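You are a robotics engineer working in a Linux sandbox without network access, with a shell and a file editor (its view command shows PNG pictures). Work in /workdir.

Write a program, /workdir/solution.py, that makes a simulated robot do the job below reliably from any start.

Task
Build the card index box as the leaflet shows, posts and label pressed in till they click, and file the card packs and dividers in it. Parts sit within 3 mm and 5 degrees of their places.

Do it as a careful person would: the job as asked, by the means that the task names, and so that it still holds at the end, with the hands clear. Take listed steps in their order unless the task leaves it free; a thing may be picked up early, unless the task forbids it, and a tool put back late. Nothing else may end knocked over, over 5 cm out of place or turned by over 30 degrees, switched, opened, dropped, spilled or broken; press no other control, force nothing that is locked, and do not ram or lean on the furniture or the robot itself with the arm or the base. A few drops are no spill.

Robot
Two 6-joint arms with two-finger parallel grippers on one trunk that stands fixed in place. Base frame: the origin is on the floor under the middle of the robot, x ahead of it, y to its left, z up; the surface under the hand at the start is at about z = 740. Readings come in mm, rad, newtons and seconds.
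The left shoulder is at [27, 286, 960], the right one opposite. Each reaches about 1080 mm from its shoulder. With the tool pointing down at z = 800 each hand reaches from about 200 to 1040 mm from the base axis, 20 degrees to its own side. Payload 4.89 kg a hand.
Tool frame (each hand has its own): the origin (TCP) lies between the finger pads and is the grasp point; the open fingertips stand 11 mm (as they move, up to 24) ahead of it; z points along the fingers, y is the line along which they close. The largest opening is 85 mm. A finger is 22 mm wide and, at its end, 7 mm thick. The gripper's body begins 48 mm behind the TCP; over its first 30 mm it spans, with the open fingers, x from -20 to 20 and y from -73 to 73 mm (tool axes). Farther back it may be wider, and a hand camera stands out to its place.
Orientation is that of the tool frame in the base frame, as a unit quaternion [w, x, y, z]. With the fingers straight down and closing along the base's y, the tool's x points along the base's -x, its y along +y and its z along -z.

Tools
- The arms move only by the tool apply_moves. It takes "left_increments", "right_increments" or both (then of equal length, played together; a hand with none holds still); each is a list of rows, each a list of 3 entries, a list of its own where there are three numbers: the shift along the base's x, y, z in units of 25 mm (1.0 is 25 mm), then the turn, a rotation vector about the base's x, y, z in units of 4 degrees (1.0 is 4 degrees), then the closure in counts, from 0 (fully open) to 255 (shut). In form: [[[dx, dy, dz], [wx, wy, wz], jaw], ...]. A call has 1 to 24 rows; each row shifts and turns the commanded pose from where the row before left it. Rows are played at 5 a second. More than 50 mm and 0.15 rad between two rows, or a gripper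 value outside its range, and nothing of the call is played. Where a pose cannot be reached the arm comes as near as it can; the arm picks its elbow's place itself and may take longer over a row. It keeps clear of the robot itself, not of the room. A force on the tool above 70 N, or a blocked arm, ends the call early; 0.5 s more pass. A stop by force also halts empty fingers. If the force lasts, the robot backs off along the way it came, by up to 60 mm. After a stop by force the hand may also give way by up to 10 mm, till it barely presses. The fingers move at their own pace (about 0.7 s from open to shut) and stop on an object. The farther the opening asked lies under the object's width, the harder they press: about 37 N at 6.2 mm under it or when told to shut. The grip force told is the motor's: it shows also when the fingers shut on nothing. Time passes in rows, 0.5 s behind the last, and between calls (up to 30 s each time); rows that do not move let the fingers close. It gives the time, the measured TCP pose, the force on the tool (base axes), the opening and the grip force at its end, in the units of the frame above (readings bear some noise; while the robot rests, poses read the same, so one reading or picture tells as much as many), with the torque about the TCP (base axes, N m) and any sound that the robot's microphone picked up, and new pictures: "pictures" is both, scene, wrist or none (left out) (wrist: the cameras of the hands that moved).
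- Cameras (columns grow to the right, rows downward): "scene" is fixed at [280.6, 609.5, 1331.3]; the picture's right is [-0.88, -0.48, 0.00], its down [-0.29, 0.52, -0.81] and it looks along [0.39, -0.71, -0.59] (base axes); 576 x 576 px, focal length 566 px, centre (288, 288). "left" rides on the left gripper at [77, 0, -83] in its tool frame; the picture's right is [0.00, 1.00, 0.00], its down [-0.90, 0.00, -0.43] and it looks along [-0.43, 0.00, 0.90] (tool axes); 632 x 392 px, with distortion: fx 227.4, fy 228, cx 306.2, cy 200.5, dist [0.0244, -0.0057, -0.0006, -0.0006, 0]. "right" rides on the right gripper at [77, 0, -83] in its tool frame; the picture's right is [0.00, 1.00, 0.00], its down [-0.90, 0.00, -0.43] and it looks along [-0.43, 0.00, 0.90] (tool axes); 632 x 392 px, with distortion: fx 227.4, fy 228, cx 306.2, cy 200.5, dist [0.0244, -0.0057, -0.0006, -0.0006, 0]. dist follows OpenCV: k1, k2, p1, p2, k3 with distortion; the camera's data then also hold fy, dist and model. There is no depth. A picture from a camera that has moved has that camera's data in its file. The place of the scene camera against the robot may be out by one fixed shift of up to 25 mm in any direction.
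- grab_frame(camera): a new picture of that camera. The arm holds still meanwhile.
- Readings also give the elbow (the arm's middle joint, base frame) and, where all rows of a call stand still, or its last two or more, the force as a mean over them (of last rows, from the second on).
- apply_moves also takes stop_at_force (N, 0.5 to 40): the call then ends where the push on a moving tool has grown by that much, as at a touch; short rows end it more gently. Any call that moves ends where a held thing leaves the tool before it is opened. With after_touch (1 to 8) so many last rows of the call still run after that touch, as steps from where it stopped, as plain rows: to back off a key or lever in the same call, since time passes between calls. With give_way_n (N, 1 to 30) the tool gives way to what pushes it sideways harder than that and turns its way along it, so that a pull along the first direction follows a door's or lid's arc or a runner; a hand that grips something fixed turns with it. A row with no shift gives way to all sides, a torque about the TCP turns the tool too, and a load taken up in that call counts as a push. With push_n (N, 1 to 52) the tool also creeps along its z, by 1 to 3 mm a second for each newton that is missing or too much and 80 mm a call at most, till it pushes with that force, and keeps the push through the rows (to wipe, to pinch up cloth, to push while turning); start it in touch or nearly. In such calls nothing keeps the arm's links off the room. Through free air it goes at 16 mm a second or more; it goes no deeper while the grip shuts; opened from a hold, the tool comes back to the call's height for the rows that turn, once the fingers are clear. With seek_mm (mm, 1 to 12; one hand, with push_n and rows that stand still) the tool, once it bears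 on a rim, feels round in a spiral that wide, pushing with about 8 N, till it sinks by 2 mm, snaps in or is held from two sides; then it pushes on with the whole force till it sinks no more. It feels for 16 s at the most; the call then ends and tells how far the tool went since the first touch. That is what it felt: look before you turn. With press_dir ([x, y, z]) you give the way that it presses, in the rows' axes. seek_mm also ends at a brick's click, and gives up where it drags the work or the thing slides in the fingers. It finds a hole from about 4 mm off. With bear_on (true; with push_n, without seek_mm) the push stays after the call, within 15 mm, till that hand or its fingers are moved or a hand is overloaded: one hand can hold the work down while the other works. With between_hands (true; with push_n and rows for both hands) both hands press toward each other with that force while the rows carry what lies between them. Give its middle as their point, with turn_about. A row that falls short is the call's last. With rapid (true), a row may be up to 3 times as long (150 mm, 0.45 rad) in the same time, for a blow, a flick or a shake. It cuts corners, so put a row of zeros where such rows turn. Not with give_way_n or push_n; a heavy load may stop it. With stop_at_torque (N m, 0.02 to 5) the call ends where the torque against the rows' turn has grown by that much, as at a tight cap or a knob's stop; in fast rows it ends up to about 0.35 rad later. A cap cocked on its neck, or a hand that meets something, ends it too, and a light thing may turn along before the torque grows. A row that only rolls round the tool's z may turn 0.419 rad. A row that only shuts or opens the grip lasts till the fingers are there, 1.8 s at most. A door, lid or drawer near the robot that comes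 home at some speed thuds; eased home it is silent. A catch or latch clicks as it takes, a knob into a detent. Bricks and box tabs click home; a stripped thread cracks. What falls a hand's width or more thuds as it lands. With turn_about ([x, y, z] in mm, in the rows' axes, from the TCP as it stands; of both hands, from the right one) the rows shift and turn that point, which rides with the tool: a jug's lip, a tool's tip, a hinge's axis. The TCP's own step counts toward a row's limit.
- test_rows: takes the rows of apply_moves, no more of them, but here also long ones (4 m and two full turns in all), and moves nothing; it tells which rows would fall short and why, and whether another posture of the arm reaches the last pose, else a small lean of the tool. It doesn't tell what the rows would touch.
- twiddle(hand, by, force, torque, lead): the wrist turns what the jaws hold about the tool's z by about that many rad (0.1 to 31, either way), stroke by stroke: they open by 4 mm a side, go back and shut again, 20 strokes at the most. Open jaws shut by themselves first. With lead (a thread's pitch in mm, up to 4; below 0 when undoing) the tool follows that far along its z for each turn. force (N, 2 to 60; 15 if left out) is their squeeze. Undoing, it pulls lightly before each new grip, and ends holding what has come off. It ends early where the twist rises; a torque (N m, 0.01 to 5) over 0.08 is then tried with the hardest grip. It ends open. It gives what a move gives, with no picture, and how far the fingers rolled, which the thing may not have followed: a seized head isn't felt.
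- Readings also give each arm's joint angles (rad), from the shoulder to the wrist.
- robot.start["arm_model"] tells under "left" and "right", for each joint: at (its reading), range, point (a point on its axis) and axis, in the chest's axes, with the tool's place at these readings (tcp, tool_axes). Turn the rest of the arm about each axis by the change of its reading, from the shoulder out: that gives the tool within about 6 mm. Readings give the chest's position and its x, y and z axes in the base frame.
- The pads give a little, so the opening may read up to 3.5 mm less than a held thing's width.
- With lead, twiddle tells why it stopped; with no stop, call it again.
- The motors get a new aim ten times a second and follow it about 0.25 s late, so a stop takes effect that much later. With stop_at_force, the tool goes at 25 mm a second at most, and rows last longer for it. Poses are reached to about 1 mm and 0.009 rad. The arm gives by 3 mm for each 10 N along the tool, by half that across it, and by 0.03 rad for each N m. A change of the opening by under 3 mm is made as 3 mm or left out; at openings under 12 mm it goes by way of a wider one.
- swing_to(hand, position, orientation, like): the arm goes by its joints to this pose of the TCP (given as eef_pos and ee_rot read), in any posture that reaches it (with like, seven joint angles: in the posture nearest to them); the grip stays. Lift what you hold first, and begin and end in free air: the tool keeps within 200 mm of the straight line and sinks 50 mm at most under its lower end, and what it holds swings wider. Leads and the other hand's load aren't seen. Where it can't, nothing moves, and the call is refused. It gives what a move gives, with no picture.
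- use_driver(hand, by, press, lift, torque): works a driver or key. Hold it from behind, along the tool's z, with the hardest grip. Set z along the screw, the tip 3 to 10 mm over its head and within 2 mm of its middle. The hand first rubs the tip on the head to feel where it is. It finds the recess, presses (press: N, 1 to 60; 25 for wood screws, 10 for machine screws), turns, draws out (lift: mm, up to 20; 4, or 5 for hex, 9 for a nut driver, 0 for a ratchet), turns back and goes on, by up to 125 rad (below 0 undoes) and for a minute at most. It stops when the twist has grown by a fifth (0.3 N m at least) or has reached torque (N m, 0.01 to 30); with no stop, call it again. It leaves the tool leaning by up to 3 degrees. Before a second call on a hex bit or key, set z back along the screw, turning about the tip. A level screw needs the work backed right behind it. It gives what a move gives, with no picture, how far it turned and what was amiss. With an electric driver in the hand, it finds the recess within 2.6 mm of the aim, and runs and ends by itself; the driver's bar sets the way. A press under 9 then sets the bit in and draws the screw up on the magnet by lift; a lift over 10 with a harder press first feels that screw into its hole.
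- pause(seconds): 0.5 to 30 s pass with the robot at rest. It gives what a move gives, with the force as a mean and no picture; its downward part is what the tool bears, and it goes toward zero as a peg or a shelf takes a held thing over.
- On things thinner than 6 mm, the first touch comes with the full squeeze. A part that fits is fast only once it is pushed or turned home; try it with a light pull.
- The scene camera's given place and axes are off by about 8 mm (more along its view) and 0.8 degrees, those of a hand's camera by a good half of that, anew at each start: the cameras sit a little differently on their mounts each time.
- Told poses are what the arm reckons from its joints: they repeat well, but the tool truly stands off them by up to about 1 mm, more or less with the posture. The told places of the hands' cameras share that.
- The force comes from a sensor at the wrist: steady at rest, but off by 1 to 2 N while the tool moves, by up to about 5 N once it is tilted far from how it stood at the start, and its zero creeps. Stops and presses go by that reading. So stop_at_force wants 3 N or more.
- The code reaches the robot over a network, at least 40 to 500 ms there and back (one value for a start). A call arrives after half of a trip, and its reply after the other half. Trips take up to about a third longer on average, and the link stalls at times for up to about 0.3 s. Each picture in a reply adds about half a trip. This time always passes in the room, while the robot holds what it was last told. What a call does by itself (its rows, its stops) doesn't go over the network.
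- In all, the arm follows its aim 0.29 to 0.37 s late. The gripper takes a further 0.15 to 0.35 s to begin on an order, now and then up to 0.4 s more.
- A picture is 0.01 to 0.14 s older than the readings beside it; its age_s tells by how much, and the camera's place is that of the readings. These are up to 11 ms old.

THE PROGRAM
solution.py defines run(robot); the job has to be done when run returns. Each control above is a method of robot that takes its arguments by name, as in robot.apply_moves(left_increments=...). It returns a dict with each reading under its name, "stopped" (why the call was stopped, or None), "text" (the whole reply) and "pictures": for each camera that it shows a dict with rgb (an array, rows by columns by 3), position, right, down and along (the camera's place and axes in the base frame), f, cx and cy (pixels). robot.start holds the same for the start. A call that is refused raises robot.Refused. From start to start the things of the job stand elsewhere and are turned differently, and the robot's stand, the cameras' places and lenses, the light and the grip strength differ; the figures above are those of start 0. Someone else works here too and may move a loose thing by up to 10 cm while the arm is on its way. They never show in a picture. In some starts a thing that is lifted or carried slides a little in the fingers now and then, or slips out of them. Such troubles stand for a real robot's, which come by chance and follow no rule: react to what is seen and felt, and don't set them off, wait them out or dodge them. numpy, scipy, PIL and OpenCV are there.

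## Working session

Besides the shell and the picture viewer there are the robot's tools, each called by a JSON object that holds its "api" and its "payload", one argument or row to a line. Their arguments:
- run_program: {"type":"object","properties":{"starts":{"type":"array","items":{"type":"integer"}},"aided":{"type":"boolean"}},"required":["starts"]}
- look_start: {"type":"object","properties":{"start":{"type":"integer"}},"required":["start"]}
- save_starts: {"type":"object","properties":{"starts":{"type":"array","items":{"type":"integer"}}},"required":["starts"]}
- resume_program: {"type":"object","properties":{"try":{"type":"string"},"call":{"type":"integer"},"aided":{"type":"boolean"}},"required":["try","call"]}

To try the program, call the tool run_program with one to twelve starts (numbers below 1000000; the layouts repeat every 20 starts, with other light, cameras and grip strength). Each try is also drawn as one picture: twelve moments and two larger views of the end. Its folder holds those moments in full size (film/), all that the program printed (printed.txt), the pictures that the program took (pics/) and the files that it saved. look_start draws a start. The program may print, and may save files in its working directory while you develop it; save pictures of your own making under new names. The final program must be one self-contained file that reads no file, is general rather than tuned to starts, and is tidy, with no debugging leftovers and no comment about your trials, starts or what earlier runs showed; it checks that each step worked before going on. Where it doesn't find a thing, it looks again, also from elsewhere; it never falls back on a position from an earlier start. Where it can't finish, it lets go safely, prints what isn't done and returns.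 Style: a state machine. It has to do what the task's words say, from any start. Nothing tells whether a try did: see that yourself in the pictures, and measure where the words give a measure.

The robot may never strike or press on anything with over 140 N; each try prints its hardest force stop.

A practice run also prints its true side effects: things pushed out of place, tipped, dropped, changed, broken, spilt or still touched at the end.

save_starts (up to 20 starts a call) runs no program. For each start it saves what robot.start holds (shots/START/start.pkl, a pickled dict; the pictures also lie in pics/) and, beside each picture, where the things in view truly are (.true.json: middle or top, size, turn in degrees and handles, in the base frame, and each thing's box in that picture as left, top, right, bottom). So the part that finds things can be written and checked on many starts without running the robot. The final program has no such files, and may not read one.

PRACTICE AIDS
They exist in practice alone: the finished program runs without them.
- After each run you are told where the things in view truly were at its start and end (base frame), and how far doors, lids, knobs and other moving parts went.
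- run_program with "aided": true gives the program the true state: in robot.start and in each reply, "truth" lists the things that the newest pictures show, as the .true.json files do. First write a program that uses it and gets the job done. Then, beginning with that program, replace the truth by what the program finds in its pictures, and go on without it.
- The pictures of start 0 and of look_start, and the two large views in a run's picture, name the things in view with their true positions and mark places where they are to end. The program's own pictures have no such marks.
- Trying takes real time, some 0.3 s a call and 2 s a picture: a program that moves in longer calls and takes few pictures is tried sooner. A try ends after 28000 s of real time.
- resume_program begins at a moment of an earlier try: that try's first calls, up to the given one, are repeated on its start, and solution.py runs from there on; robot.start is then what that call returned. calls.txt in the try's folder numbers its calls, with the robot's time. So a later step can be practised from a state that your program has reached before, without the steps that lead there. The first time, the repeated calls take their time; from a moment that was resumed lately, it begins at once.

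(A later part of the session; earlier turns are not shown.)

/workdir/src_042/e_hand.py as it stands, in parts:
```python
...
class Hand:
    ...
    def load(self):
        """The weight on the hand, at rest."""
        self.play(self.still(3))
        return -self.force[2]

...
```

```bash
cd /workdir/dev; cat > t43.py <<'E'
import pickle,numpy as np
res=pickle.load(open('/tmp/leans.pkl','rb')); A=np.arange(-7,7.1,0.25)
def est(R,w,u=0): return float(A[(R[:,0]+w*R[:,1]+u*R[:,2]).argmax()])
V=((0,0),(0.5,0),(1,0),(2,0),(0,0.5),(0,1),(0,2),(0.5,0.5))
print(V)
for k,r in enumerate(res):
    E=[est(r[4],*v) for v in V]
    if max(E[1:])-min(E[1:])>0.6 or abs(E[0]-E[2])>0.6:
        p=res[k-1]; ref=est(p[4],1,0) if p[2]=='check' and p[1]==r[1]-1 else None
        j=(r[4][:,0]+r[4][:,1]).argmax()
        print(r[0][:3]+r[0][9:],r[1],r[2][0],r[3][0],E,'ref',ref,np.round(r[4][j],2))
for v in V:
    d=[est(a[4],*v)-est(b[4],*v) for a,b in zip(res,res[1:]) if a[0]==b[0] and a[2]=='check' and b[2]=='straighten' and b[1]==a[1]+1]
    print(v,len(d),'%.2f'%np.std(d),np.sum(np.abs(d)>0.8))
E
python3 t43.py
```

```text
((0, 0), (0.5, 0), (1, 0), (2, 0), (0, 0.5), (0, 1), (0, 2), (0.5, 0.5))
024100 62 s g [4.5, 4.25, 4.25, 4.25, 4.5, 4.25, 1.75, 4.25] ref None [0.61 0.94 0.74]
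024100 94 s g [-1.0, 0.0, 0.0, 0.0, 0.0, 0.0, 0.0, 0.0] ref None [0.46 1.   1.  ]
024103 64 s g [4.5, 3.75, 3.75, 3.75, 3.75, 3.75, 3.75, 3.75] ref None [0.5  0.95 0.9 ]
024103 66 s g [4.5, 3.75, 3.75, 3.75, 3.75, 3.75, 3.75, 3.75] ref None [0.56 0.93 0.88]
024103 67 s g [5.0, 4.25, 4.25, 4.25, 3.75, 3.75, 3.75, 3.75] ref None [0.53 0.93 0.8 ]
031114 100 s r [4.75, 4.75, 4.75, 4.75, 4.5, 4.5, 2.0, 4.5] ref 4.5 [0.47 0.95 0.87]
031114 101 s r [4.5, 4.5, 4.5, 2.0, 4.5, 2.0, 2.0, 2.0] ref None [0.44 0.95 0.91]
031114 102 s r [0.0, 4.5, 2.0, 2.0, 4.25, 4.25, 4.25, 4.25] ref None [0.37 1.   0.97]
03113 90 s r [4.25, 4.25, 4.25, 4.25, 4.25, 4.25, 1.5, 4.25] ref None [0.46 0.96 0.92]
03113 97 s r [4.25, 4.25, 4.25, 4.25, 4.25, 4.25, 1.5, 4.25] ref None [0.49 0.95 0.91]
03113 99 s r [4.25, 4.25, 4.25, 4.25, 4.25, 1.25, 1.25, 4.25] ref None [0.5  0.95 0.9 ]
03113 101 s r [4.25, 4.25, 4.25, 4.25, 4.25, 4.25, 1.5, 4.25] ref None [0.46 0.96 0.92]
03113 136 s r [2.5, 1.25, 1.25, 1.25, 1.25, 1.25, 1.25, 1.25] ref None [0.5 1.  1. ]
03615 66 s g [5.5, 3.75, 3.75, 3.75, 3.75, 3.75, 3.75, 3.75] ref 3.75 [0.56 0.94 0.83]
03615 97 s b [1.75, 1.75, 1.75, 1.75, 1.75, 1.75, 1.0, 1.75] ref None [0.47 0.97 0.92]
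03615 101 s r [-6.5, 1.0, 1.0, 1.0, 1.0, 1.0, 1.0, 1.0] ref 0.75 [0.47 0.98 0.96]
03615 107 s g [-0.5, -0.5, -0.5, -0.5, -0.5, -0.5, 0.25, -0.5] ref None [0.44 1.   1.  ]
03615 110 c b [0.75, 0.75, 0.75, 5.5, 0.75, 0.75, 0.75, 0.75] ref None [0.53 0.87 0.87]
0362 62 s g [2.25, 0.75, 0.75, 0.75, 0.75, 0.75, 0.75, 0.75] ref None [0.52 1.   1.  ]
037200 92 s r [-6.5, -0.5, -0.5, -0.5, -0.5, -0.5, -0.5, -0.5] ref None [0.47 0.97 0.97]
037203 86 s r [-6.75, 4.25, 4.25, 4.25, 4.25, 4.25, 4.25, 4.25] ref 3.75 [0.48 0.95 0.94]
037203 87 s r [1.75, 1.5, 0.25, 0.25, 1.5, 0.5, 0.5, 0.25] ref None [0.46 0.98 0.95]
037203 88 s r [-6.75, 4.25, 4.25, 4.25, 4.25, 4.25, 4.25, 4.25] ref None [0.46 0.95 0.94]
037203 89 s r [-6.75, 4.25, 4.25, 4.25, 4.0, 4.0, 4.0, 4.0] ref None [0.44 0.95 0.93]
037203 91 s r [-6.75, 0.0, 0.0, 0.0, 0.0, 0.0, 0.0, 0.0] ref None [0.42 0.98 0.97]
037203 95 s b [0.75, 0.75, 0.75, 0.0, 0.75, 0.75, 0.75, 0.75] ref None [0.52 0.95 0.96]
037203 108 c g [-0.25, -0.25, -0.5, -0.5, -0.25, -0.25, -5.0, -0.5] ref None [0.45 0.98 0.97]
037207 90 s r [2.0, 2.0, 0.5, 0.5, 2.0, 0.75, 0.75, 0.5] ref 0.5 [0.41 0.98 0.95]
037207 91 s r [-6.5, 0.0, 0.0, 0.0, 0.0, 0.0, 0.0, 0.0] ref None [0.4  1.   0.97]
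037209 91 s r [3.5, 3.5, 2.75, 2.75, 3.5, 2.75, 2.75, 2.75] ref 3.25 [0.49 1.   1.01]
037209 92 s r [4.25, 4.25, 4.25, 4.25, 4.25, 4.0, 1.75, 4.25] ref None [0.52 0.94 0.88]
037209 93 s r [0.75, -1.0, -1.0, -1.0, 0.75, 0.75, 0.75, -1.0] ref None [0.45 1.   1.  ]
037209 100 s r [-6.0, -1.0, -1.0, -1.0, 0.75, -1.0, -1.0, -1.0] ref -0.25 [0.41 1.   1.01]
037209 108 s r [-6.0, -1.0, -1.0, -1.0, -1.0, -1.0, -1.0, -1.0] ref -0.25 [0.37 1.   1.01]
037209 109 s r [-0.25, -0.25, -0.25, -0.25, -0.25, -0.25, 0.5, -0.25] ref None [0.49 1.   1.  ]
037209 116 s r [-6.0, -1.0, -1.0, -1.0, 0.75, -1.0, -1.0, -1.0] ref -0.25 [0.4 1.  1. ]
037209 117 s r [4.25, 4.25, 0.25, 0.25, 4.25, 0.25, 2.0, 0.25] ref None [0.45 1.   0.92]
037209 119 s r [0.0, 0.0, 0.0, 0.0, 0.0, 0.0, 1.0, 0.0] ref None [0.46 1.   1.  ]
(0, 0) 113 1.55 8
(0.5, 0) 113 0.37 2
(1, 0) 113 0.35 1
(2, 0) 113 0.56 2
(0, 0.5) 113 0.38 4
(0, 1) 113 0.34 1
(0, 2) 113 0.60 3
(0.5, 0.5) 113 0.35 1
```

```bash
cd /workdir/dev; cat > t44.py <<'E'
import pickle,numpy as np
res=pickle.load(open('/tmp/leans.pkl','rb')); A=np.arange(-7,7.1,0.25)
for st in ('check','straighten'):
  for w,u in ((0,0),(0.25,0),(0.5,0),(0,0.25),(0,0.5)):
    M=[]
    for r in res:
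        if r[2]!=st: continue
        s=r[4][:,0]+w*r[4][:,1]+u*r[4][:,2]; e=A[s.argmax()]
        other=s[np.abs(A)>2.6].max() if abs(e)<1.6 else s[np.abs(A)<1.6].max()
        M.append((round(s.max()-other,2),r[0][:3]+r[0][9:],r[1],r[3][0],float(e),round(r[4][s.argmax(),1],2)))
    M.sort(); print(st,w,u,len(M),[(float(m[0]),*m[1:5]) for m in M[:7]],'min paint %.2f'%min(m[5] for m in M))
E=[A[(r[4][:,0]+0.5*r[4][:,1]).argmax()] for r in res if r[2]=='check']
import collections; print(sorted(collections.Counter(map(float,E)).items()))
E
python3 t44.py
```

```text
check 0 0 122 [(0.02, '03615', 78, 'b', -5.25), (0.02, '03615', 93, 'r', 0.5), (0.02, '037212', 90, 'r', -0.5), (0.02, '037216', 101, 'b', -0.5), (0.03, '03113', 115, 'g', -1.5), (0.04, '03615', 80, 'b', -6.0), (0.04, '037203', 108, 'g', -0.25)] min paint 0.00
check 0.25 0 122 [(0.02, '03615', 78, 'b', -5.25), (0.02, '037212', 90, 'r', -0.5), (0.03, '03615', 93, 'r', 0.5), (0.04, '03615', 80, 'b', -6.0), (0.04, '037203', 108, 'g', -0.25), (0.07, '024100', 86, 'r', -1.75), (0.07, '03615', 79, 'b', 0.0)] min paint 0.00
check 0.5 0 122 [(0.02, '03615', 78, 'b', -5.25), (0.02, '037212', 90, 'r', -0.5), (0.04, '03615', 80, 'b', -6.0), (0.05, '03615', 93, 'r', 0.5), (0.05, '037203', 108, 'g', -0.25), (0.07, '024100', 86, 'r', -1.75), (0.07, '03615', 79, 'b', 0.0)] min paint 0.00
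check 0 0.25 122 [(0.02, '03615', 78, 'b', -5.25), (0.03, '037203', 108, 'g', -0.25), (0.04, '03615', 80, 'b', -6.0), (0.05, '037212', 90, 'r', -0.5), (0.06, '024100', 86, 'r', -1.75), (0.06, '03615', 93, 'r', 0.5), (0.07, '03615', 79, 'b', 0.0)] min paint 0.00
check 0 0.5 122 [(0.02, '03615', 78, 'b', -5.25), (0.02, '037203', 108, 'g', -0.25), (0.04, '03615', 80, 'b', -6.0), (0.07, '024100', 86, 'r', -1.75), (0.07, '03615', 79, 'b', 0.0), (0.08, '037212', 90, 'r', -0.25), (0.1, '03613', 89, 'b', -1.75)] min paint 0.00
straighten 0 0 267 [(0.01, '024103', 98, 'r', 0.75), (0.01, '031114', 102, 'r', 0.0), (0.01, '03113', 136, 'r', 2.5), (0.01, '0362', 62, 'g', 2.25), (0.01, '037203', 102, 'r', -0.25), (0.01, '037207', 91, 'r', -6.5), (0.01, '037216', 61, 'g', 1.75)] min paint 0.46
straighten 0.25 0 267 [(0.0, '037203', 91, 'r', -6.75), (0.01, '037203', 87, 'r', 1.75), (0.01, '037209', 117, 'r', 4.25), (0.02, '031114', 102, 'r', 4.5), (0.02, '03113', 120, 'g', -1.75), (0.02, '03615', 97, 'b', 1.75), (0.02, '037209', 116, 'r', 0.75)] min paint 0.56
straighten 0.5 0 267 [(0.0, '037209', 117, 'r', 4.25), (0.02, '03113', 120, 'g', -1.75), (0.02, '03615', 97, 'b', 1.75), (0.03, '03113', 89, 'r', -2.25), (0.04, '031114', 100, 'r', 4.75), (0.04, '031114', 102, 'r', 4.5), (0.04, '037207', 90, 'r', 2.0)] min paint 0.71
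straighten 0 0.25 267 [(0.01, '037203', 87, 'r', 1.75), (0.01, '037203', 91, 'r', -6.75), (0.02, '03113', 120, 'g', -1.75), (0.02, '03615', 97, 'b', 1.75), (0.02, '037209', 117, 'r', 4.25), (0.03, '03113', 89, 'r', -2.25), (0.03, '037209', 108, 'r', -1.0)] min paint 0.56
straighten 0 0.5 267 [(0.01, '03615', 97, 'b', 1.75), (0.01, '037209', 117, 'r', 4.25), (0.02, '03113', 120, 'g', -1.75), (0.02, '037207', 90, 'r', 2.0), (0.03, '03113', 89, 'r', -2.25), (0.04, '037216', 61, 'g', 1.75), (0.05, '03113', 99, 'r', 4.25)] min paint 0.71
[(-6.5, 3), (-6.25, 8), (-6.0, 10), (-5.75, 2), (-5.25, 1), (-4.75, 1), (-4.5, 4), (-3.75, 1), (-2.75, 1), (-2.0, 1), (-1.75, 2), (-1.5, 1), (-0.75, 2), (-0.5, 8), (-0.25, 15), (0.0, 8), (0.25, 3), (0.5, 4), (0.75, 4), (1.25, 1), (1.5, 1), (2.0, 2), (2.25, 2), (2.5, 2), (3.25, 1), (3.75, 5), (4.0, 17), (4.25, 10), (4.5, 2)]
```

```bash
cd /workdir/dev; cat > t45.py <<'E'
import pickle,numpy as np
res=pickle.load(open('/tmp/leans.pkl','rb')); A=np.arange(-7,7.1,0.25)
for w,u in ((0,0),(0.25,0),(0.5,0),(1,0),(0,0.25),(0,0.5)):
    M=[]
    for a,r in zip(res,res[1:]):
        if not(a[0]==r[0] and a[2]=='check' and r[2]=='straighten' and r[1]==a[1]+1): continue
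        s=(a[4]+r[4])@[1,w,u]; e=A[s.argmax()]
        other=s[np.abs(A)>2.6].max() if abs(e)<1.6 else s[np.abs(A)<1.6].max()
        M.append((float(round(s.max()-other,2)),r[0][:3]+r[0][9:],r[1],r[3][0],float(e)))
    M.sort(); print(w,u,len(M),M[:8])
E
python3 t45.py
```

```text
0 0 113 [(0.05, '037216', 95, 'r', -0.25), (0.06, '037209', 83, 'r', 2.5), (0.08, '0362', 104, 'g', 0.75), (0.1, '037209', 116, 'r', -0.25), (0.11, '037216', 100, 'r', -0.5), (0.13, '037209', 108, 'r', -0.25), (0.15, '037209', 91, 'r', 3.5), (0.16, '024100', 87, 'r', -1.75)]
0.25 0 113 [(0.1, '037209', 83, 'r', 2.5), (0.17, '0362', 104, 'g', 0.75), (0.18, '037209', 91, 'r', 2.75), (0.18, '037216', 95, 'r', -0.25), (0.2, '03113', 89, 'r', -2.0), (0.23, '024100', 87, 'r', -1.75), (0.23, '03613', 90, 'b', -1.75), (0.24, '037209', 108, 'r', -0.25)]
0.5 0 113 [(0.14, '037209', 83, 'r', 2.5), (0.22, '03113', 89, 'r', -2.0), (0.22, '037209', 91, 'r', 2.75), (0.23, '03613', 90, 'b', -1.75), (0.26, '0362', 104, 'g', 0.75), (0.29, '037209', 116, 'r', -0.25), (0.31, '024100', 87, 'r', -1.75), (0.31, '037209', 108, 'r', -0.25)]
1 0 113 [(0.22, '037209', 83, 'r', 2.5), (0.23, '03613', 90, 'b', -1.75), (0.25, '03113', 89, 'r', -2.0), (0.3, '037209', 91, 'r', 2.75), (0.34, '037209', 116, 'r', -0.25), (0.36, '024100', 87, 'r', -1.75), (0.4, '037209', 108, 'r', -0.25), (0.43, '024100', 76, 'b', 2.0)]
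0 0.25 113 [(0.09, '037209', 83, 'r', 2.5), (0.16, '0362', 104, 'g', 0.75), (0.18, '037209', 91, 'r', 2.75), (0.21, '03113', 89, 'r', -2.0), (0.23, '03613', 90, 'b', -1.75), (0.24, '024100', 87, 'r', -1.75), (0.28, '037209', 108, 'r', -0.25), (0.28, '037209', 116, 'r', -0.25)]
0 0.5 113 [(0.12, '037209', 83, 'r', 2.5), (0.22, '037209', 91, 'r', 2.75), (0.23, '03613', 90, 'b', -1.75), (0.24, '03113', 89, 'r', -2.0), (0.24, '0362', 104, 'g', 0.75), (0.32, '024100', 87, 'r', -1.75), (0.35, '037209', 116, 'r', -0.25), (0.37, '031114', 100, 'r', 4.5)]
```

```bash
cd /workdir; wc -l src/*.py solution.py; cat src/i_job.py
```

```text
    20 src/0_header.py
    72 src/a_geometry.py
   203 src/b_shapes.py
   332 src/c_vision.py
   102 src/d_kit.py
   186 src/e_hand.py
   142 src/f_finding.py
   254 src/g_locating.py
   186 src/h_planning.py
   551 src/i_job.py
  2048 solution.py
  4096 total
# --------------------------------------------------------------------------
# The job
# --------------------------------------------------------------------------

MOST_VISITS = 14  # to one state for one part
OVER_ALL = TABLE + 150  # a height at which the fingers are clear of all parts
CLEARANCE = 25.0  # under a part that is carried
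CORNER_INSET = 4.0  # a divider's first corner goes in this far from the end of its slit
TIPPING_HEIGHT, TIPPING_STROKE = 60.0, 14.5  # of a pack's foot that tips a divider back
UPRIGHT = 1.6 * DEG  # a divider that leans more may slide away
LOOSE_GAP = 6.0  # of the fingers that set a divider upright
HEAVIEST = 3.5  # N; a greater load is more than the part

# Offsets (along, across, skew) at which a part is offered again when it has not gone in
ACROSS = ((0, -1, 0), (0, 1, 0), (0, -2, 0), (0, 2, 0))
AROUND = ((0, 0, 0), (0.8, 0, 0), (-0.8, 0, 0), (0, 0.5, 0), (0, -0.5, 0), (0, 0, 0.5), (0, 0, -0.5),
          (1.6, 0, 0), (-1.6, 0, 0))


class State(Enum):
    """Each state is the method of Job that bears its name, and gives the next state."""
    CALIBRATE = auto()
    NEXT_STEP = auto()
    FIND = auto()
    GRASP = auto()
    CARRY = auto()
    MAKE_ROOM = auto()
    GAUGE = auto()
    ALIGN = auto()
    INSERT = auto()
    FEEL = auto()
    SEAT = auto()
    SETTLE = auto()
    RELEASE = auto()
    PRESS = auto()
    CHECK = auto()
    STRAIGHTEN = auto()
    LOST = auto()
    LOCATE = auto()
    PICK_UP = auto()
    DRAG = auto()
    LAY_DOWN = auto()
    SHOW = auto()
    HAND_OVER = auto()
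    REVIEW = auto()
    GIVE_UP = auto()
    FINISH = auto()
    DONE = auto()


class Job:
    def __init__(self, robot):
        self.robot, self.kit = robot, Kit()
        self.base = self.kit.base
        self.hands = {side: Hand(robot, side, self.kit) for side in ("left", "right")}
        self.hand = self.part = None
        self.grip = None  # the tool in the part's frame, as it is meant to hold the part
        self.held = None  # the part in the tool's frame, as it was taken
        self.spare, self.tried = None, []  # the grip on a fallen part, and the tool poses tried at it
        self.visits = Counter()
        self.shaken, self.reviews = [], 0

    def run(self):
        state = State.CALIBRATE
        while state is not State.DONE:
            try:
                self.visits[state] += 1
                if self.visits[state] > MOST_VISITS:
                    raise Trouble(f"too many attempts at the {self.part.name}")
                state = getattr(self, state.name.lower())()
            except Slipped:
                state = State.FINISH if self.visits[State.GIVE_UP] else State.CHECK if self.part.done else State.LOST
            except (Trouble, self.robot.Refused) as trouble:
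                print(f"Cannot go on: {trouble}.")
                state = {State.GIVE_UP: State.FINISH, State.FINISH: State.DONE}.get(state, State.GIVE_UP)
        left = [part.name for part in self.kit.parts if not part.done]
        print(f"Not done: {', '.join(left)}." if left else "The box is built and filled.")

    # ---- helpers

    def use(self, hand):
        """Parks the other hand, and goes on with this one."""
        if hand is not self.hand:
            self.other(hand).park()
            self.hand = hand

    def take_up(self, part):
        self.part, self.tried = part, []
        self.visits.clear()
        self.use(self.hands[part.kind.side])

    def note_shaking(self, *kinds):
        self.shaken = [part for part in self.kit.on(self.base)
                       if (part.kind in kinds or part in self.shaken) and part is not self.part]

    def other(self, hand):
        return self.hands["right" if hand.side == "left" else "left"]

    def must_find(self, holder):
        if not search(self.hand, holder):
            raise Trouble(f"the {holder.name} was not found")

    def seat_pose(self):
        return self.base.pose @ self.part.seat

    def best_grip(self):
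        """Of the two ways round to hold the part, the one that strains the wrist less."""
        roll, part = self.hand.roll, self.part
        return min(part.grips(), key=lambda grip: max(abs(roll(self.seat_pose() @ grip)),
                                                      abs(roll(part.pose @ grip)) - 30 * DEG))

    def look_at_part(self):
        """A picture from above the part and a little to one side."""
        part = self.part
        above = levelled(part.pose, part.pose[2, 3]) @ shift(-part.grip_x, 0, 45) @ self.grip
        self.hand.travel(above @ shift(-35 if part.shape.size[0] > 100 else 0, -50 * np.sign(above[0, 1]), 0))
        return self.hand.look()

    def take_hold(self, hand):
        """Notes that the part is in this hand: square between the pads, and otherwise as it stood."""
        part = self.part
        x, _, z, _, pitch, _ = to_vector(inverse(part.pose @ self.grip) @ hand.pose)
        part.parent, part.local = hand, inverse(self.grip @ shift(x, 0, z) @ turn(y=pitch))
        self.held = part.local

    def look_at_held(self):
        """Fits the held part and the base to a new picture, and tells whether the base is there."""
        view = self.hand.look()
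        self.part.local = self.held
        fit([view], [self.part], self.part, IN_HAND, centre=shift(*self.grip[:3, 3]))
        return track(view, self.kit, self.base)

    def clear_height(self):
        """The height at which the part's foot clears all that stands between its rack and the base."""
        others = [part for part in self.kit.parts if part.known and part.parent in (self.part.rack, self.base, None)]
        return max(part.pose[2, 3] + part.shape.size[2] for part in others) + CLEARANCE

    def leading_point(self):
        """The point of the part's foot that goes in first, as a frame in the part's."""
        part = self.part
        x, y = part.shape.size[:2] / 2
        return shift(math.copysign(x, part.grip_x) * bool(part.kind.pitch), -y * bool(part.kind.lean))

    def goal(self, height):
        """Where the part is on its way in, this far from the seat."""
        kind, lead = self.part.kind, self.leading_point()
        end = np.sign(lead[0, 3])
        slant = shift(-end * CORNER_INSET, 3 * kind.lean) @ turn(x=kind.lean, y=end * kind.pitch)
        rim = lead @ shift(z=kind.entry)
        return self.seat_pose() @ rim @ slant @ shift(z=height) @ inverse(rim)

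    def tool_for(self, height):
        return self.goal(height) @ inverse(self.part.local)

    def height_over_seat(self):
        return (inverse(self.seat_pose()) @ self.part.pose @ self.leading_point())[2, 3]

    def entered(self):
        return self.height_over_seat() < self.part.kind.entry - 2.5

    def line_up(self, goal, tolerance=0.25):
        """Corrects the aim until the readings put the part's foot at the goal."""
        hand, part, lead = self.hand, self.part, self.leading_point()
        for attempt in range(6):
            foot = part.pose @ lead
            error = to_vector(inverse(foot) @ goal @ lead)
            skew = abs(error[5]) * part.shape.size[0] / 2
            if attempt and max(abs(error[0]) / 1.5, abs(error[1]), skew, abs(error[2]) / 4) < tolerance:
                return
            error[3:5] *= length(error[3:5]) > 0.5 * DEG
            error[5] *= skew > 0.2
            aim = foot @ from_vector(error) @ inverse(foot) @ hand.aim
            hand.move(shift(z=4) @ aim, aim, speed=6)

    def advance(self, height, **options):
        """Moves the part along its own height till it is this far over the seat; False at a touch."""
        step = self.part.pose[:3, 2] * (height - self.height_over_seat())
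        return self.hand.move(shift(*step) @ self.hand.aim, **options)

    def poke(self, along=0.0, across=0.0, skew=0.0):
        """Offers the part to its seat, and tells whether it went in."""
        kind = self.part.kind
        self.line_up(self.goal(kind.entry + 2) @ shift(along, across) @ turn(z=2 * skew / self.part.shape.size[0]))
        self.advance(kind.entry - 5.5, speed=GENTLE, stop_at_force=kind.push)
        return self.entered()

    def retry(self):
        """Draws the part back.  By turns, the other hand looks at it or the base is searched for anew."""
        part = self.part
        self.advance(max(self.height_over_seat(), part.kind.entry) + 15, speed=CAREFUL)
        if self.visits[State.CARRY] % 2:
            self.spare = Grip(self.grip, part.shape.size[1], part.kind.opening, part.kind.depth, fit_for_use=True)
            return State.SHOW
        search(self.hand, self.base)
        return State.CARRY

    def inspect(self, pose, grip):
        """Holds the part out at this pose for the other hand, which looks at it from behind this grip."""
        giver, taker, part = self.hand, self.other(self.hand), self.part
        giver.travel(pose)
        taker.set_opening(WIDEST)
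        views, gripper = [], Body("gripper", gripper_shape(giver.gap), local=giver.pose)
        for aside in (50, 0, -50):
            taker.travel(part.pose @ grip @ shift(0, aside, -100), 0 if views else TRAVEL_HEIGHT)
            views.append(taker.look())
            views[-1].bodies = [gripper, part]
        return find_in_hand(views, part, giver)

    def set_down(self, hand):
        """Lowers what the hand holds till it touches the bare table."""
        target = shift(*MEETING) @ DOWN
        hand.travel(target)
        lowest = transform(self.part.pose, self.part.shape.points)[:, 2].min()
        hand.move(shift(z=TABLE - lowest - 20) @ target, speed=4, stop_at_force=4)

    # ---- states: getting ready

    def calibrate(self):
        kit = self.kit
        for hand, rack in ((self.hands["left"], kit.panel_rack), (self.hands["right"], kit.card_rack)):
            self.use(hand)
            for _ in range(4):
                hand.mount = hand.told_mount
                self.must_find(self.base)
                if calibrate_camera(hand):
                    break
            else:
                raise Trouble(f"the {hand.side} camera could not be calibrated")
            self.must_find(rack)
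        kit.back = (kit.card_rack.pose[0, 3] + kit.panel_rack.pose[0, 3]) / 2 + LEAFLET_BEHIND
        return State.NEXT_STEP

    def next_step(self):
        waiting = [part for part in self.kit.parts if not part.done]
        if not waiting:
            return State.REVIEW
        self.take_up(waiting[0])
        self.note_shaking(DIVIDER)
        return State.FIND

    # ---- states: fetching a part

    def find(self):
        part = self.part
        part.local = part.slot
        self.grip = self.best_grip()
        self.hand.set_opening(part.kind.opening)
        view = self.look_at_part()
        if not track(view, self.kit, part.rack):
            self.must_find(part.rack)
            return State.FIND
        if stands_in_place(view, part):
            return State.GRASP
        part.local = part.slot
        part.lose()
        return State.LOCATE

    def grasp(self):
        hand, part = self.hand, self.part
        part.attach(part.parent, levelled(part.pose, part.pose[2, 3]))
        target = part.pose @ self.grip
        hand.move(shift(z=45) @ target, speed=25)
        if not (hand.move(target, speed=5, stop_at_force=8) and hand.close_on(part.shape.size[1])):
            return State.LOST
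        self.take_hold(hand)
        hand.move(shift(z=20) @ hand.aim, speed=5)
        return State.CARRY

    def carry(self):
        target = self.tool_for(self.clear_height() - self.seat_pose()[2, 3])
        self.hand.travel(target, target[2, 3])
        if not self.look_at_held():
            self.must_find(self.base)
            return State.CARRY
        behind = [part for part in self.kit.on(self.base) if part.kind is DIVIDER]
        return State.MAKE_ROOM if self.part.kind is PACK and behind else State.GAUGE

    # ---- states: putting it in

    def make_room(self):
        """The pack's foot tips the divider behind it back, out of the way of the fingers."""
        start = self.tool_for(TIPPING_HEIGHT)
        if not self.hand.move(start, speed=10, stop_at_force=5):
            return self.retry()
        self.hand.move(shift(*self.seat_pose()[:3, 1] * TIPPING_STROKE) @ start, speed=2, stop_at_force=3)
        return State.GAUGE

    def gauge(self):
        """Touches the rim beside the seat, which tells how far the part sticks out of the fingers."""
        part, entry = self.part, self.part.kind.entry
        beside = shift(y=-5.5 if part.kind is PACK else -3.5)
        if not self.hand.move(self.goal(entry + 16) @ beside @ inverse(part.local), speed=10, stop_at_force=5):
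            return self.retry()
        self.line_up(self.goal(entry + 12) @ beside, 0.6)
        if self.advance(entry - 4, speed=GENTLE, stop_at_force=4):
            return self.retry()
        slide = self.height_over_seat() - entry
        if part.kind is PACK and slide > 1.2:
            part.local = self.held
            fit_sag(self.hand.look(), part, slide)
            self.held = part.local
        elif abs(slide) > 0.8:
            part.local = self.held = self.held @ shift(z=-slide)
        return State.ALIGN

    def align(self):
        self.hand.move(shift(z=4) @ self.hand.aim, self.tool_for(self.part.kind.entry + 8), speed=10)
        return State.INSERT if self.look_at_held() else self.retry()

    def insert(self):
        self.hand.clicked = False
        return State.SEAT if self.poke() else State.FEEL

    def feel(self):
        """Feels for the seat round the place where the part has met the rim."""
        kind = self.part.kind
        if kind.clicks:
            self.hand.play(self.hand.still(2), push_n=8, seek_mm=4)
        else:
            any(self.poke(*offset) for offset in (ACROSS if kind.pitch else AROUND))
        return State.SEAT if self.entered() else self.retry()

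    def seat(self):
        hand, part = self.hand, self.part
        if part.kind.pitch:
            lead = self.leading_point()
            end = np.sign(lead[0, 3])
            self.advance(2.5, speed=2)
            along = self.seat_pose()[:3, 0] * end
            hand.move(shift(*along * (CORNER_INSET + 1.5)) @ hand.aim, speed=0.5, stop_at_force=3)
            corner = part.pose @ lead @ shift(z=part.kind.entry - self.height_over_seat())
            hand.move(*(corner @ turn(y=-end * part.kind.pitch * share) @ inverse(corner) @ hand.aim
                        for share in (1 / 3, 2 / 3, 1)))
        if self.height_over_seat() > 8:
            self.advance(4, speed=3, stop_at_force=9)
        self.advance(-2, speed=1, stop_at_force=part.kind.push + 2)
        if not hand.clicked and self.height_over_seat() > (5.5 if part.kind.clicks else 2.0):
            return self.retry()
        return State.SETTLE if part.kind is PACK else State.RELEASE

    def settle(self):
        """A pack has play in its bay.  It is left at the front, clear of the divider behind it."""
        hand, part = self.hand, self.part
        if not track(hand.look(), self.kit, self.base):
            return self.retry()
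        seat, lead = self.seat_pose(), self.leading_point()
        x = transform(inverse(seat), part.pose[:3, 3])[0]
        goal = seat @ shift(x, -1.0, 0.3) @ lead @ turn(x=part.kind.lean) @ inverse(lead)
        hand.home_in(goal @ inverse(part.local), speed=1)
        return State.RELEASE

    def release(self):
        hand, part = self.hand, self.part
        part.parent, part.local = self.base, part.seat
        hand.open_to(part.shape.size[1] + (4 if part.kind.lean else 6))
        hand.move(hand.aim @ shift(z=-part.kind.depth - 6), speed=5)
        return State.PRESS if part.kind.clicks and not hand.clicked else State.CHECK

    def press(self):
        """Presses on the part with the shut fingers, harder and harder till it clicks."""
        hand, part = self.hand, self.part
        top = self.seat_pose() @ shift(z=fingertip_reach(0) + part.shape.size[2] - self.grip[2, 3]) @ self.grip
        hand.set_opening(0)
        hand.travel(shift(z=12) @ top)
        hand.open_to(0)
        hand.move(shift(z=-1) @ top, speed=3, stop_at_force=5)
        for force in (14, 22, 30, 38, 46, 52):
            if not hand.clicked:
                relief = shift(*hand.force[:2] / SIDE_STIFFNESS)
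                hand.play(hand.rows_to(relief @ hand.aim, FAST) + hand.still(6), push_n=force)
        home = hand.clicked or abs(hand.pose[2, 3] - top[2, 3]) < 1.2
        hand.move(shift(z=30) @ hand.aim, speed=CAREFUL)
        return State.CHECK if home else State.LOST

    def check(self):
        """Looks whether the part stands in its seat."""
        part = self.part
        self.hand.set_opening(part.kind.opening)
        view = self.look_at_part()
        if not track(view, self.kit, self.base):
            self.must_find(self.base)
            return State.CHECK
        if not (is_filed(view, part) if part.kind is DIVIDER else stands_in_place(view, part)):
            return State.LOST
        part.local, part.done = part.seat, True
        return State.STRAIGHTEN if part.kind is DIVIDER else State.NEXT_STEP

    def straighten(self):
        """A divider stays upright only if it is let go at rest.  The fingers, a little open, turn
        about its tab till they pinch it lightly, and then free it by turning back slowly."""
        hand, part = self.hand, self.part
        hand.set_opening(part.kind.opening)
        hand.travel(self.seat_pose() @ shift(z=25) @ self.grip)
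        hand.play(hand.still(8))
        view = hand.look()
        if not track(view, self.kit, self.base):
            return State.CHECK
        if abs(lean_of(view, part)) < UPRIGHT:
            return State.NEXT_STEP
        if self.visits[State.STRAIGHTEN] == MOST_VISITS:
            print(f"The {part.name} does not stay upright.")
            return State.NEXT_STEP
        self.note_shaking(DIVIDER)
        if hand.move(self.seat_pose() @ self.grip, speed=5, stop_at_force=6):
            hand.open_to(LOOSE_GAP)
            hand.home_in(hand.aim @ turn(z=7 * DEG), speed=5)
            for _ in range(12):
                if hand.squeeze < 0.8:
                    hand.move(hand.aim @ turn(z=0.6 * DEG))
            pinch = hand.aim
            hand.move(*(pinch @ turn(z=-back * DEG) for back in np.arange(0.25, 6, 0.25)))
            hand.open_to(LOOSE_GAP + 10)
        hand.move(shift(z=20) @ hand.aim, speed=5)
        return State.STRAIGHTEN

    # ---- states: getting a lost part back

    def lost(self):
        self.part.lose()
        for hand in (self.other(self.hand), self.hand):
            hand.let_go()
        self.other(self.hand).park()
        self.note_shaking(DIVIDER, PACK)
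        return State.LOCATE

    def locate(self):
        """Finds the part.  It may have fallen back into its slot, or right into its seat."""
        part = self.part
        if not look_for(self.hand, part):
            raise Trouble(f"the {part.name} was not found")
        if sits_at(part, part.rack.pose @ part.slot, 3) and self.visits[State.FIND] < 5:
            part.parent, part.local = part.rack, part.slot
            return State.FIND
        if not sits_at(part, self.seat_pose(), part.kind.entry - 1 if part.kind.clicks else 1.5):
            return State.PICK_UP
        part.parent, part.local, part.done = self.base, part.seat, not part.kind.clicks
        self.grip, self.hand.clicked = self.best_grip(), False
        return State.PRESS if part.kind.clicks else State.STRAIGHTEN if part.kind is DIVIDER else State.NEXT_STEP

    def pick_up(self):
        """Takes the part as it lies.  The open fingertips feel for the floor under it."""
        hand, part = self.hand, self.part
        grip = self.spare = plan_grip(hand, self.other(hand), part, self.tried)
        if grip is None:
            return State.DRAG
        target = part.pose @ grip.tool
        self.tried.append(target)
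        growth = fingertip_reach(grip.width) - fingertip_reach(grip.opening)
        hand.set_opening(grip.opening)
        hand.travel(target @ shift(z=-max(50, (OVER_ALL - target[2, 3]) / -target[2, 2])))
        unloaded = hand.load()
        if not hand.move(target @ shift(z=-grip.depth - 10), speed=CAREFUL, stop_at_force=6):
            return State.LOST
        hand.home_in(hand.aim, speed=5)
        hand.move(hand.aim @ shift(z=grip.depth + 10 + growth + 2), speed=2, stop_at_force=4)
        if (inverse(target) @ hand.pose)[2, 3] < growth - grip.depth - 3:
            return State.LOST
        hand.move(hand.aim @ shift(z=-max(growth - 0.7, 0)))
        if not hand.close_on(grip.width):
            return State.LOST
        part.attach(hand, part.pose)
        taken = hand.aim
        if not hand.move(shift(z=25) @ taken, speed=4, stop_at_force=10) or hand.load() - unloaded > HEAVIEST:
            hand.move(taken, speed=4, stop_at_force=15)
            return State.LOST
        if not (grip.fit_for_use and target[2, 2] < -math.cos(3 * DEG)):
            return State.SHOW
        self.grip = grip.tool
        self.take_hold(hand)
        return State.CARRY

    def drag(self):
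        """Slides a part with the fingertips out of a place that is too narrow for a grip."""
        hand, part = self.hand, self.part
        plan = plan_drag(hand, part)
        if plan is None:
            raise Trouble(f"the {part.name} lies where it cannot be taken")
        tool, step = plan
        hand.set_opening(DRAG_GAP)
        hand.travel(shift(z=OVER_ALL - tool[2, 3]) @ tool)
        if hand.move(shift(z=15) @ tool, speed=CAREFUL, stop_at_force=6):
            hand.move(shift(z=-10) @ tool, speed=2, stop_at_force=4)
            hand.play(hand.still(6) + hand.rows_to(step @ hand.aim, 2), push_n=8, stop_at_force=16)
            part.local = hand.pose @ inverse(tool) @ part.pose
        return State.LOST

    def lay_down(self):
        """Puts the part on the bare table, where it can be taken in a better way."""
        self.set_down(self.hand)
        return State.LOST

    def show(self):
        """The other hand looks at how the part lies in the fingers."""
        giver, taker, grip = self.hand, self.other(self.hand), self.spare
        poses = meeting(giver, taker, self.part, grip)
        seen = poses is not None and self.inspect(*poses)
        if seen and not grip.fit_for_use:
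            self.grip = poses[1]
            return State.HAND_OVER
        taker.park()
        if not (grip.fit_for_use and (seen or self.visits[State.SHOW] < 3)):
            return State.LAY_DOWN
        self.grip = grip.tool
        self.take_hold(giver)
        return State.CARRY

    def hand_over(self):
        giver, taker, part = self.hand, self.other(self.hand), self.part
        target, width = part.pose @ self.grip, part.shape.size[1]
        taker.set_opening(width + 14)
        taker.move(target @ shift(z=-100), speed=CAREFUL)
        taker.home_in(target @ shift(z=-part.kind.depth - 12), speed=CAREFUL)
        if not (taker.move(taker.aim @ shift(z=part.kind.depth + 12), speed=3, stop_at_force=5)
                and taker.close_on(width)):
            taker.let_go()
            taker.park()
            return State.SHOW if self.visits[State.HAND_OVER] % 2 else State.LAY_DOWN
        self.take_hold(taker)
        giver.let_go()
        self.use(taker)
        return State.CARRY

    # ---- states: ending

    def review(self):
        """Looks once more at each part that later work may have shaken."""
        self.reviews += 1
        if not self.shaken or self.reviews > 2 * MOST_VISITS:
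            return State.FINISH
        self.take_up(self.shaken.pop())
        self.grip = self.best_grip()
        return State.CHECK

    def give_up(self):
        for hand in self.hands.values():
            if self.part is not None and self.part.parent is not hand:
                hand.let_go()
                hand.park()
        if self.part is not None and isinstance(self.part.parent, Hand):
            self.set_down(self.part.parent)
            self.part.parent.let_go()
        return State.FINISH

    def finish(self):
        for hand in self.hands.values():
            hand.park()
        return State.DONE


def run(robot):
    Job(robot).run()
```

```bash
cd /workdir; cat src/f_finding.py; cat dev/t45.py; cat dev/sub.py; cat dev/build.sh
```

```text
# --------------------------------------------------------------------------
# Finding the things that stand on the table
# --------------------------------------------------------------------------

SURVEY_PLACES = ((650, 0), (650, 130), (650, -130), (740, 0), (560, 0), (720, 200), (580, -200))
SURVEY_DISTANCE = 400.0
CALIBRATION_VIEWS = ((0, 0), (85, 18), (85, -12), (0, 18), (-85, -12), (-85, 18))  # yaw and tilt, degrees

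# How far a pose may be off: shifts along and turns about the thing's x, y and z
ON_TABLE = (20, 20, 0.05, 0.0002, 0.0002, 0.2)
ANYHOW = (10, 10, 10, 0.2, 0.2, 0.2)
UNCALIBRATED = (20, 20, 10, 0.03, 0.03, 0.2)
CLOSE = (2, 2, 1, 0, 0, 0.015)
NEAR = (8, 8, 3, 0, 0, 0.05)
WIDE = (14, 14, 8, 0, 0, 0.06)
HELD_ASKEW = (5, 4, 5, 0.04, 0.06, 0.04)
IN_HAND = (0.4, 0.05, 0.02, 0.0005, 0.002, 0.0005)


def track(view, kit, holder):
    """Fits a thing that stands on the table to a new picture, and tells whether it is there."""
    before, results = holder.local, []
    bodies = [holder] + [part for part in kit.on(holder) if part.kind.sway < 0.04]
    for spread, handicap in ((CLOSE, 0.0), (NEAR, 0.05)):
        holder.local = levelled(before, TABLE)
        results.append((fit([view], bodies, holder, ON_TABLE, spread) - handicap, holder.local))
    holder.local = max(results, key=lambda result: result[0])[1]
    found = agreement(view, bodies, holder.pose) > (0.55 if holder is kit.base else 0.45)
    holder.local = holder.local if found else before
    return found


def search_view(view, kit, holder):
    """Searches a whole picture for a thing that stands on the table, with all that it holds."""
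    bodies = [holder] + kit.on(holder)
    painted = [body for body in bodies if body.paint is not None]
    bright = [body for body in painted if length(body.paint) > 0.3]
    before, holder.local = holder.local, shift(z=TABLE)
    moves = paint_matches(view, bright, 3) if bright else []
    if holder is kit.base:
        moves += [move @ turn(z=quarter * 90 * DEG) for move in outline_matches(view, holder, 2)
                  for quarter in range(4)]
    results = [(0.0, 0.0, None)]
    for move in moves:
        holder.local = move @ shift(z=TABLE)
        edges = fit([view], bodies, holder, (20, 20, 5, 0.01, 0.01, 0.2), WIDE)
        results.append((edges + np.mean([view.paint_share(body) for body in painted]), edges, holder.local))
    score, edges, best = max(results, key=lambda result: result[0])
    found = edges > (0.5 if bright else 0.75) and score > 1.1
    holder.local = levelled(best, TABLE) if found else before
    return found


def search(hand, holder):
    """Looks over the table from one place after another, and tells whether the thing was found."""
    across = 0 if holder is hand.kit.base else 220 * hand.sign
    if not hand.holding:
        hand.set_opening(WIDEST)
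    for x, y in SURVEY_PLACES:
        hand.travel(hand.facing([x, across + y, TABLE], SURVEY_DISTANCE, turn(y=CLEAR_SIGHT) @ DOWN))
        view = hand.look()
        if not hand.white.any():
            hand.white = view.white = np.median(chroma(view.rgb[:len(view.rgb) // 2]), axis=(0, 1))
        if search_view(view, hand.kit, holder):
            return True
    return False


def calibrate_camera(hand):
    """Measures how the camera sits on the hand, by looking at the base from several sides."""
    base, samples, views = hand.kit.base, [], []
    for yaw, tilt in CALIBRATION_VIEWS:
        target = hand.facing(transform(base.pose, [0, 0, BASE_TOP]), 190, turn(z=yaw * DEG) @ turn(y=tilt * DEG) @ DOWN)
        if samples:
            hand.move(target)
        else:
            hand.travel(target)
        view = hand.look()
        base.local = levelled(base.pose, TABLE)
        if fit([view], [base], base, UNCALIBRATED, WIDE) < 0.7:
            return False
        samples.append((view.tool, inverse(view.camera) @ base.pose))
        hand.mount, base.local, misfit = solve_mount(samples, hand.told_mount, TABLE)
        if misfit > 0.8:
            return False
        views.append(view)
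    for view in views:
        view.camera = view.tool @ hand.mount
    hand.mount = shift(y=-np.median([finger_offset(view) for view in views])) @ hand.mount
    return True


def stands_in_place(view, part):
    """Fits a part that stands in a slot, and tells whether it is there."""
    sway, play = part.kind.sway, part.kind.slack[0] / 2
    edges = fit([view], [part], part, (play, 1, 0.02, sway, 0.0002, 0.01), (play, 2, 0, 1.2 * sway, 0, 0.01))
    return edges > 0.6 or (edges > 0.4 and part.kind is not PANEL and view.paint_share(part) > 0.6)


def find_in_hand(views, part, hand):
    """Fits a part that may have slid or turned between the pads, and tells whether it is there."""
    before, results = part.local, []
    pinch = inverse(before) @ shift(z=fingertip_reach(hand.gap) - 5)
    for x, z, pitch in product((0, -8, 8), (0, 8), (0, -7, 7, -14, 14)):
        part.local = before @ pinch @ shift(x, 0, z) @ turn(y=pitch * DEG) @ inverse(pinch)
        results.append((fit(views, [part], part, ANYHOW, HELD_ASKEW, pinch), part.local))
    edges, best = max(results, key=lambda result: result[0])
    part.local = best if edges > 0.6 else before
    return edges > 0.6


def fit_sag(view, part, slide):
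    """Fits a held part whose lowest corner has slid this far: straight down, or by turning between the pads."""
    before, results = part.local, []
    pinch = shift(part.grip_x, 0, part.shape.size[2] - part.kind.depth / 2)
    ends = np.outer((-0.5, 0.5), EX * part.shape.size[0])
    for pitch in np.arange(-9, 9.1, 0.5):
        turned = pinch @ turn(y=pitch * DEG) @ inverse(pinch)
        straight = slide + transform(turned, ends)[:, 2].min()
        if straight > -1:
            part.local = before @ shift(z=-straight) @ turned
            results.append((fit([view], [part], part, IN_HAND, centre=pinch) - 0.01 * abs(pitch), part.local))
    part.local = max(results, key=lambda result: result[0])[1]


def lean_of(view, divider):
    """How far a divider leans back in its slit, by the outline of its colour."""
    mask, rim, results = view.mask(divider.paint), shift(z=divider.kind.entry), []
    for lean in np.arange(-7, 7.1, 0.25) * DEG:
        divider.local = divider.seat @ rim @ shift(y=SLIT_PLAY * np.sign(lean)) @ turn(x=-lean) @ inverse(rim)
        results.append((support([view, mask], [divider]), lean, divider.local))
    _, lean, divider.local = max(results, key=lambda result: result[0])
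    return lean


def is_filed(view, divider):
    """Whether a divider stands in its slit.  Between two packs, only its top edge shows."""
    lean_of(view, divider)
    top = divider.shape.points[divider.shape.points[:, 2] >= TAB_FOOT]
    return view.paint_share(divider, top * [1, 0, 1]) > 0.6


import pickle,numpy as np
res=pickle.load(open('/tmp/leans.pkl','rb')); A=np.arange(-7,7.1,0.25)
for w,u in ((0,0),(0.25,0),(0.5,0),(1,0),(0,0.25),(0,0.5)):
    M=[]
    for a,r in zip(res,res[1:]):
        if not(a[0]==r[0] and a[2]=='check' and r[2]=='straighten' and r[1]==a[1]+1): continue
        s=(a[4]+r[4])@[1,w,u]; e=A[s.argmax()]
        other=s[np.abs(A)>2.6].max() if abs(e)<1.6 else s[np.abs(A)<1.6].max()
        M.append((float(round(s.max()-other,2)),r[0][:3]+r[0][9:],r[1],r[3][0],float(e)))
    M.sort(); print(w,u,len(M),M[:8])
def sub(f,a,b,n=1):
    f='/workdir/src/'+[x for x in __import__('os').listdir('/workdir/src') if x.startswith(f)][0]
    s=open(f).read(); assert s.count(a)==n,(f,a,s.count(a)); open(f,'w').write(s.replace(a,b))
def between(f,a,b,new):
    f='/workdir/src/'+[x for x in __import__('os').listdir('/workdir/src') if x.startswith(f)][0]
    s=open(f).read(); assert s.count(a)==1,(a,s.count(a)); i=s.index(a); j=s.index(b,i+1); open(f,'w').write(s[:i]+new+s[j:])
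#!/bin/bash
# usage: build.sh [extra.py ...] (development build) | build.sh final
cd /workdir
if [ "$1" = final ]; then cat src/[0a-y]_*.py > solution.py; else cat src/[0a-y]_*.py dev/hook.py "$@" > solution.py; fi
python3 -m py_compile solution.py && rm -rf __pycache__
```

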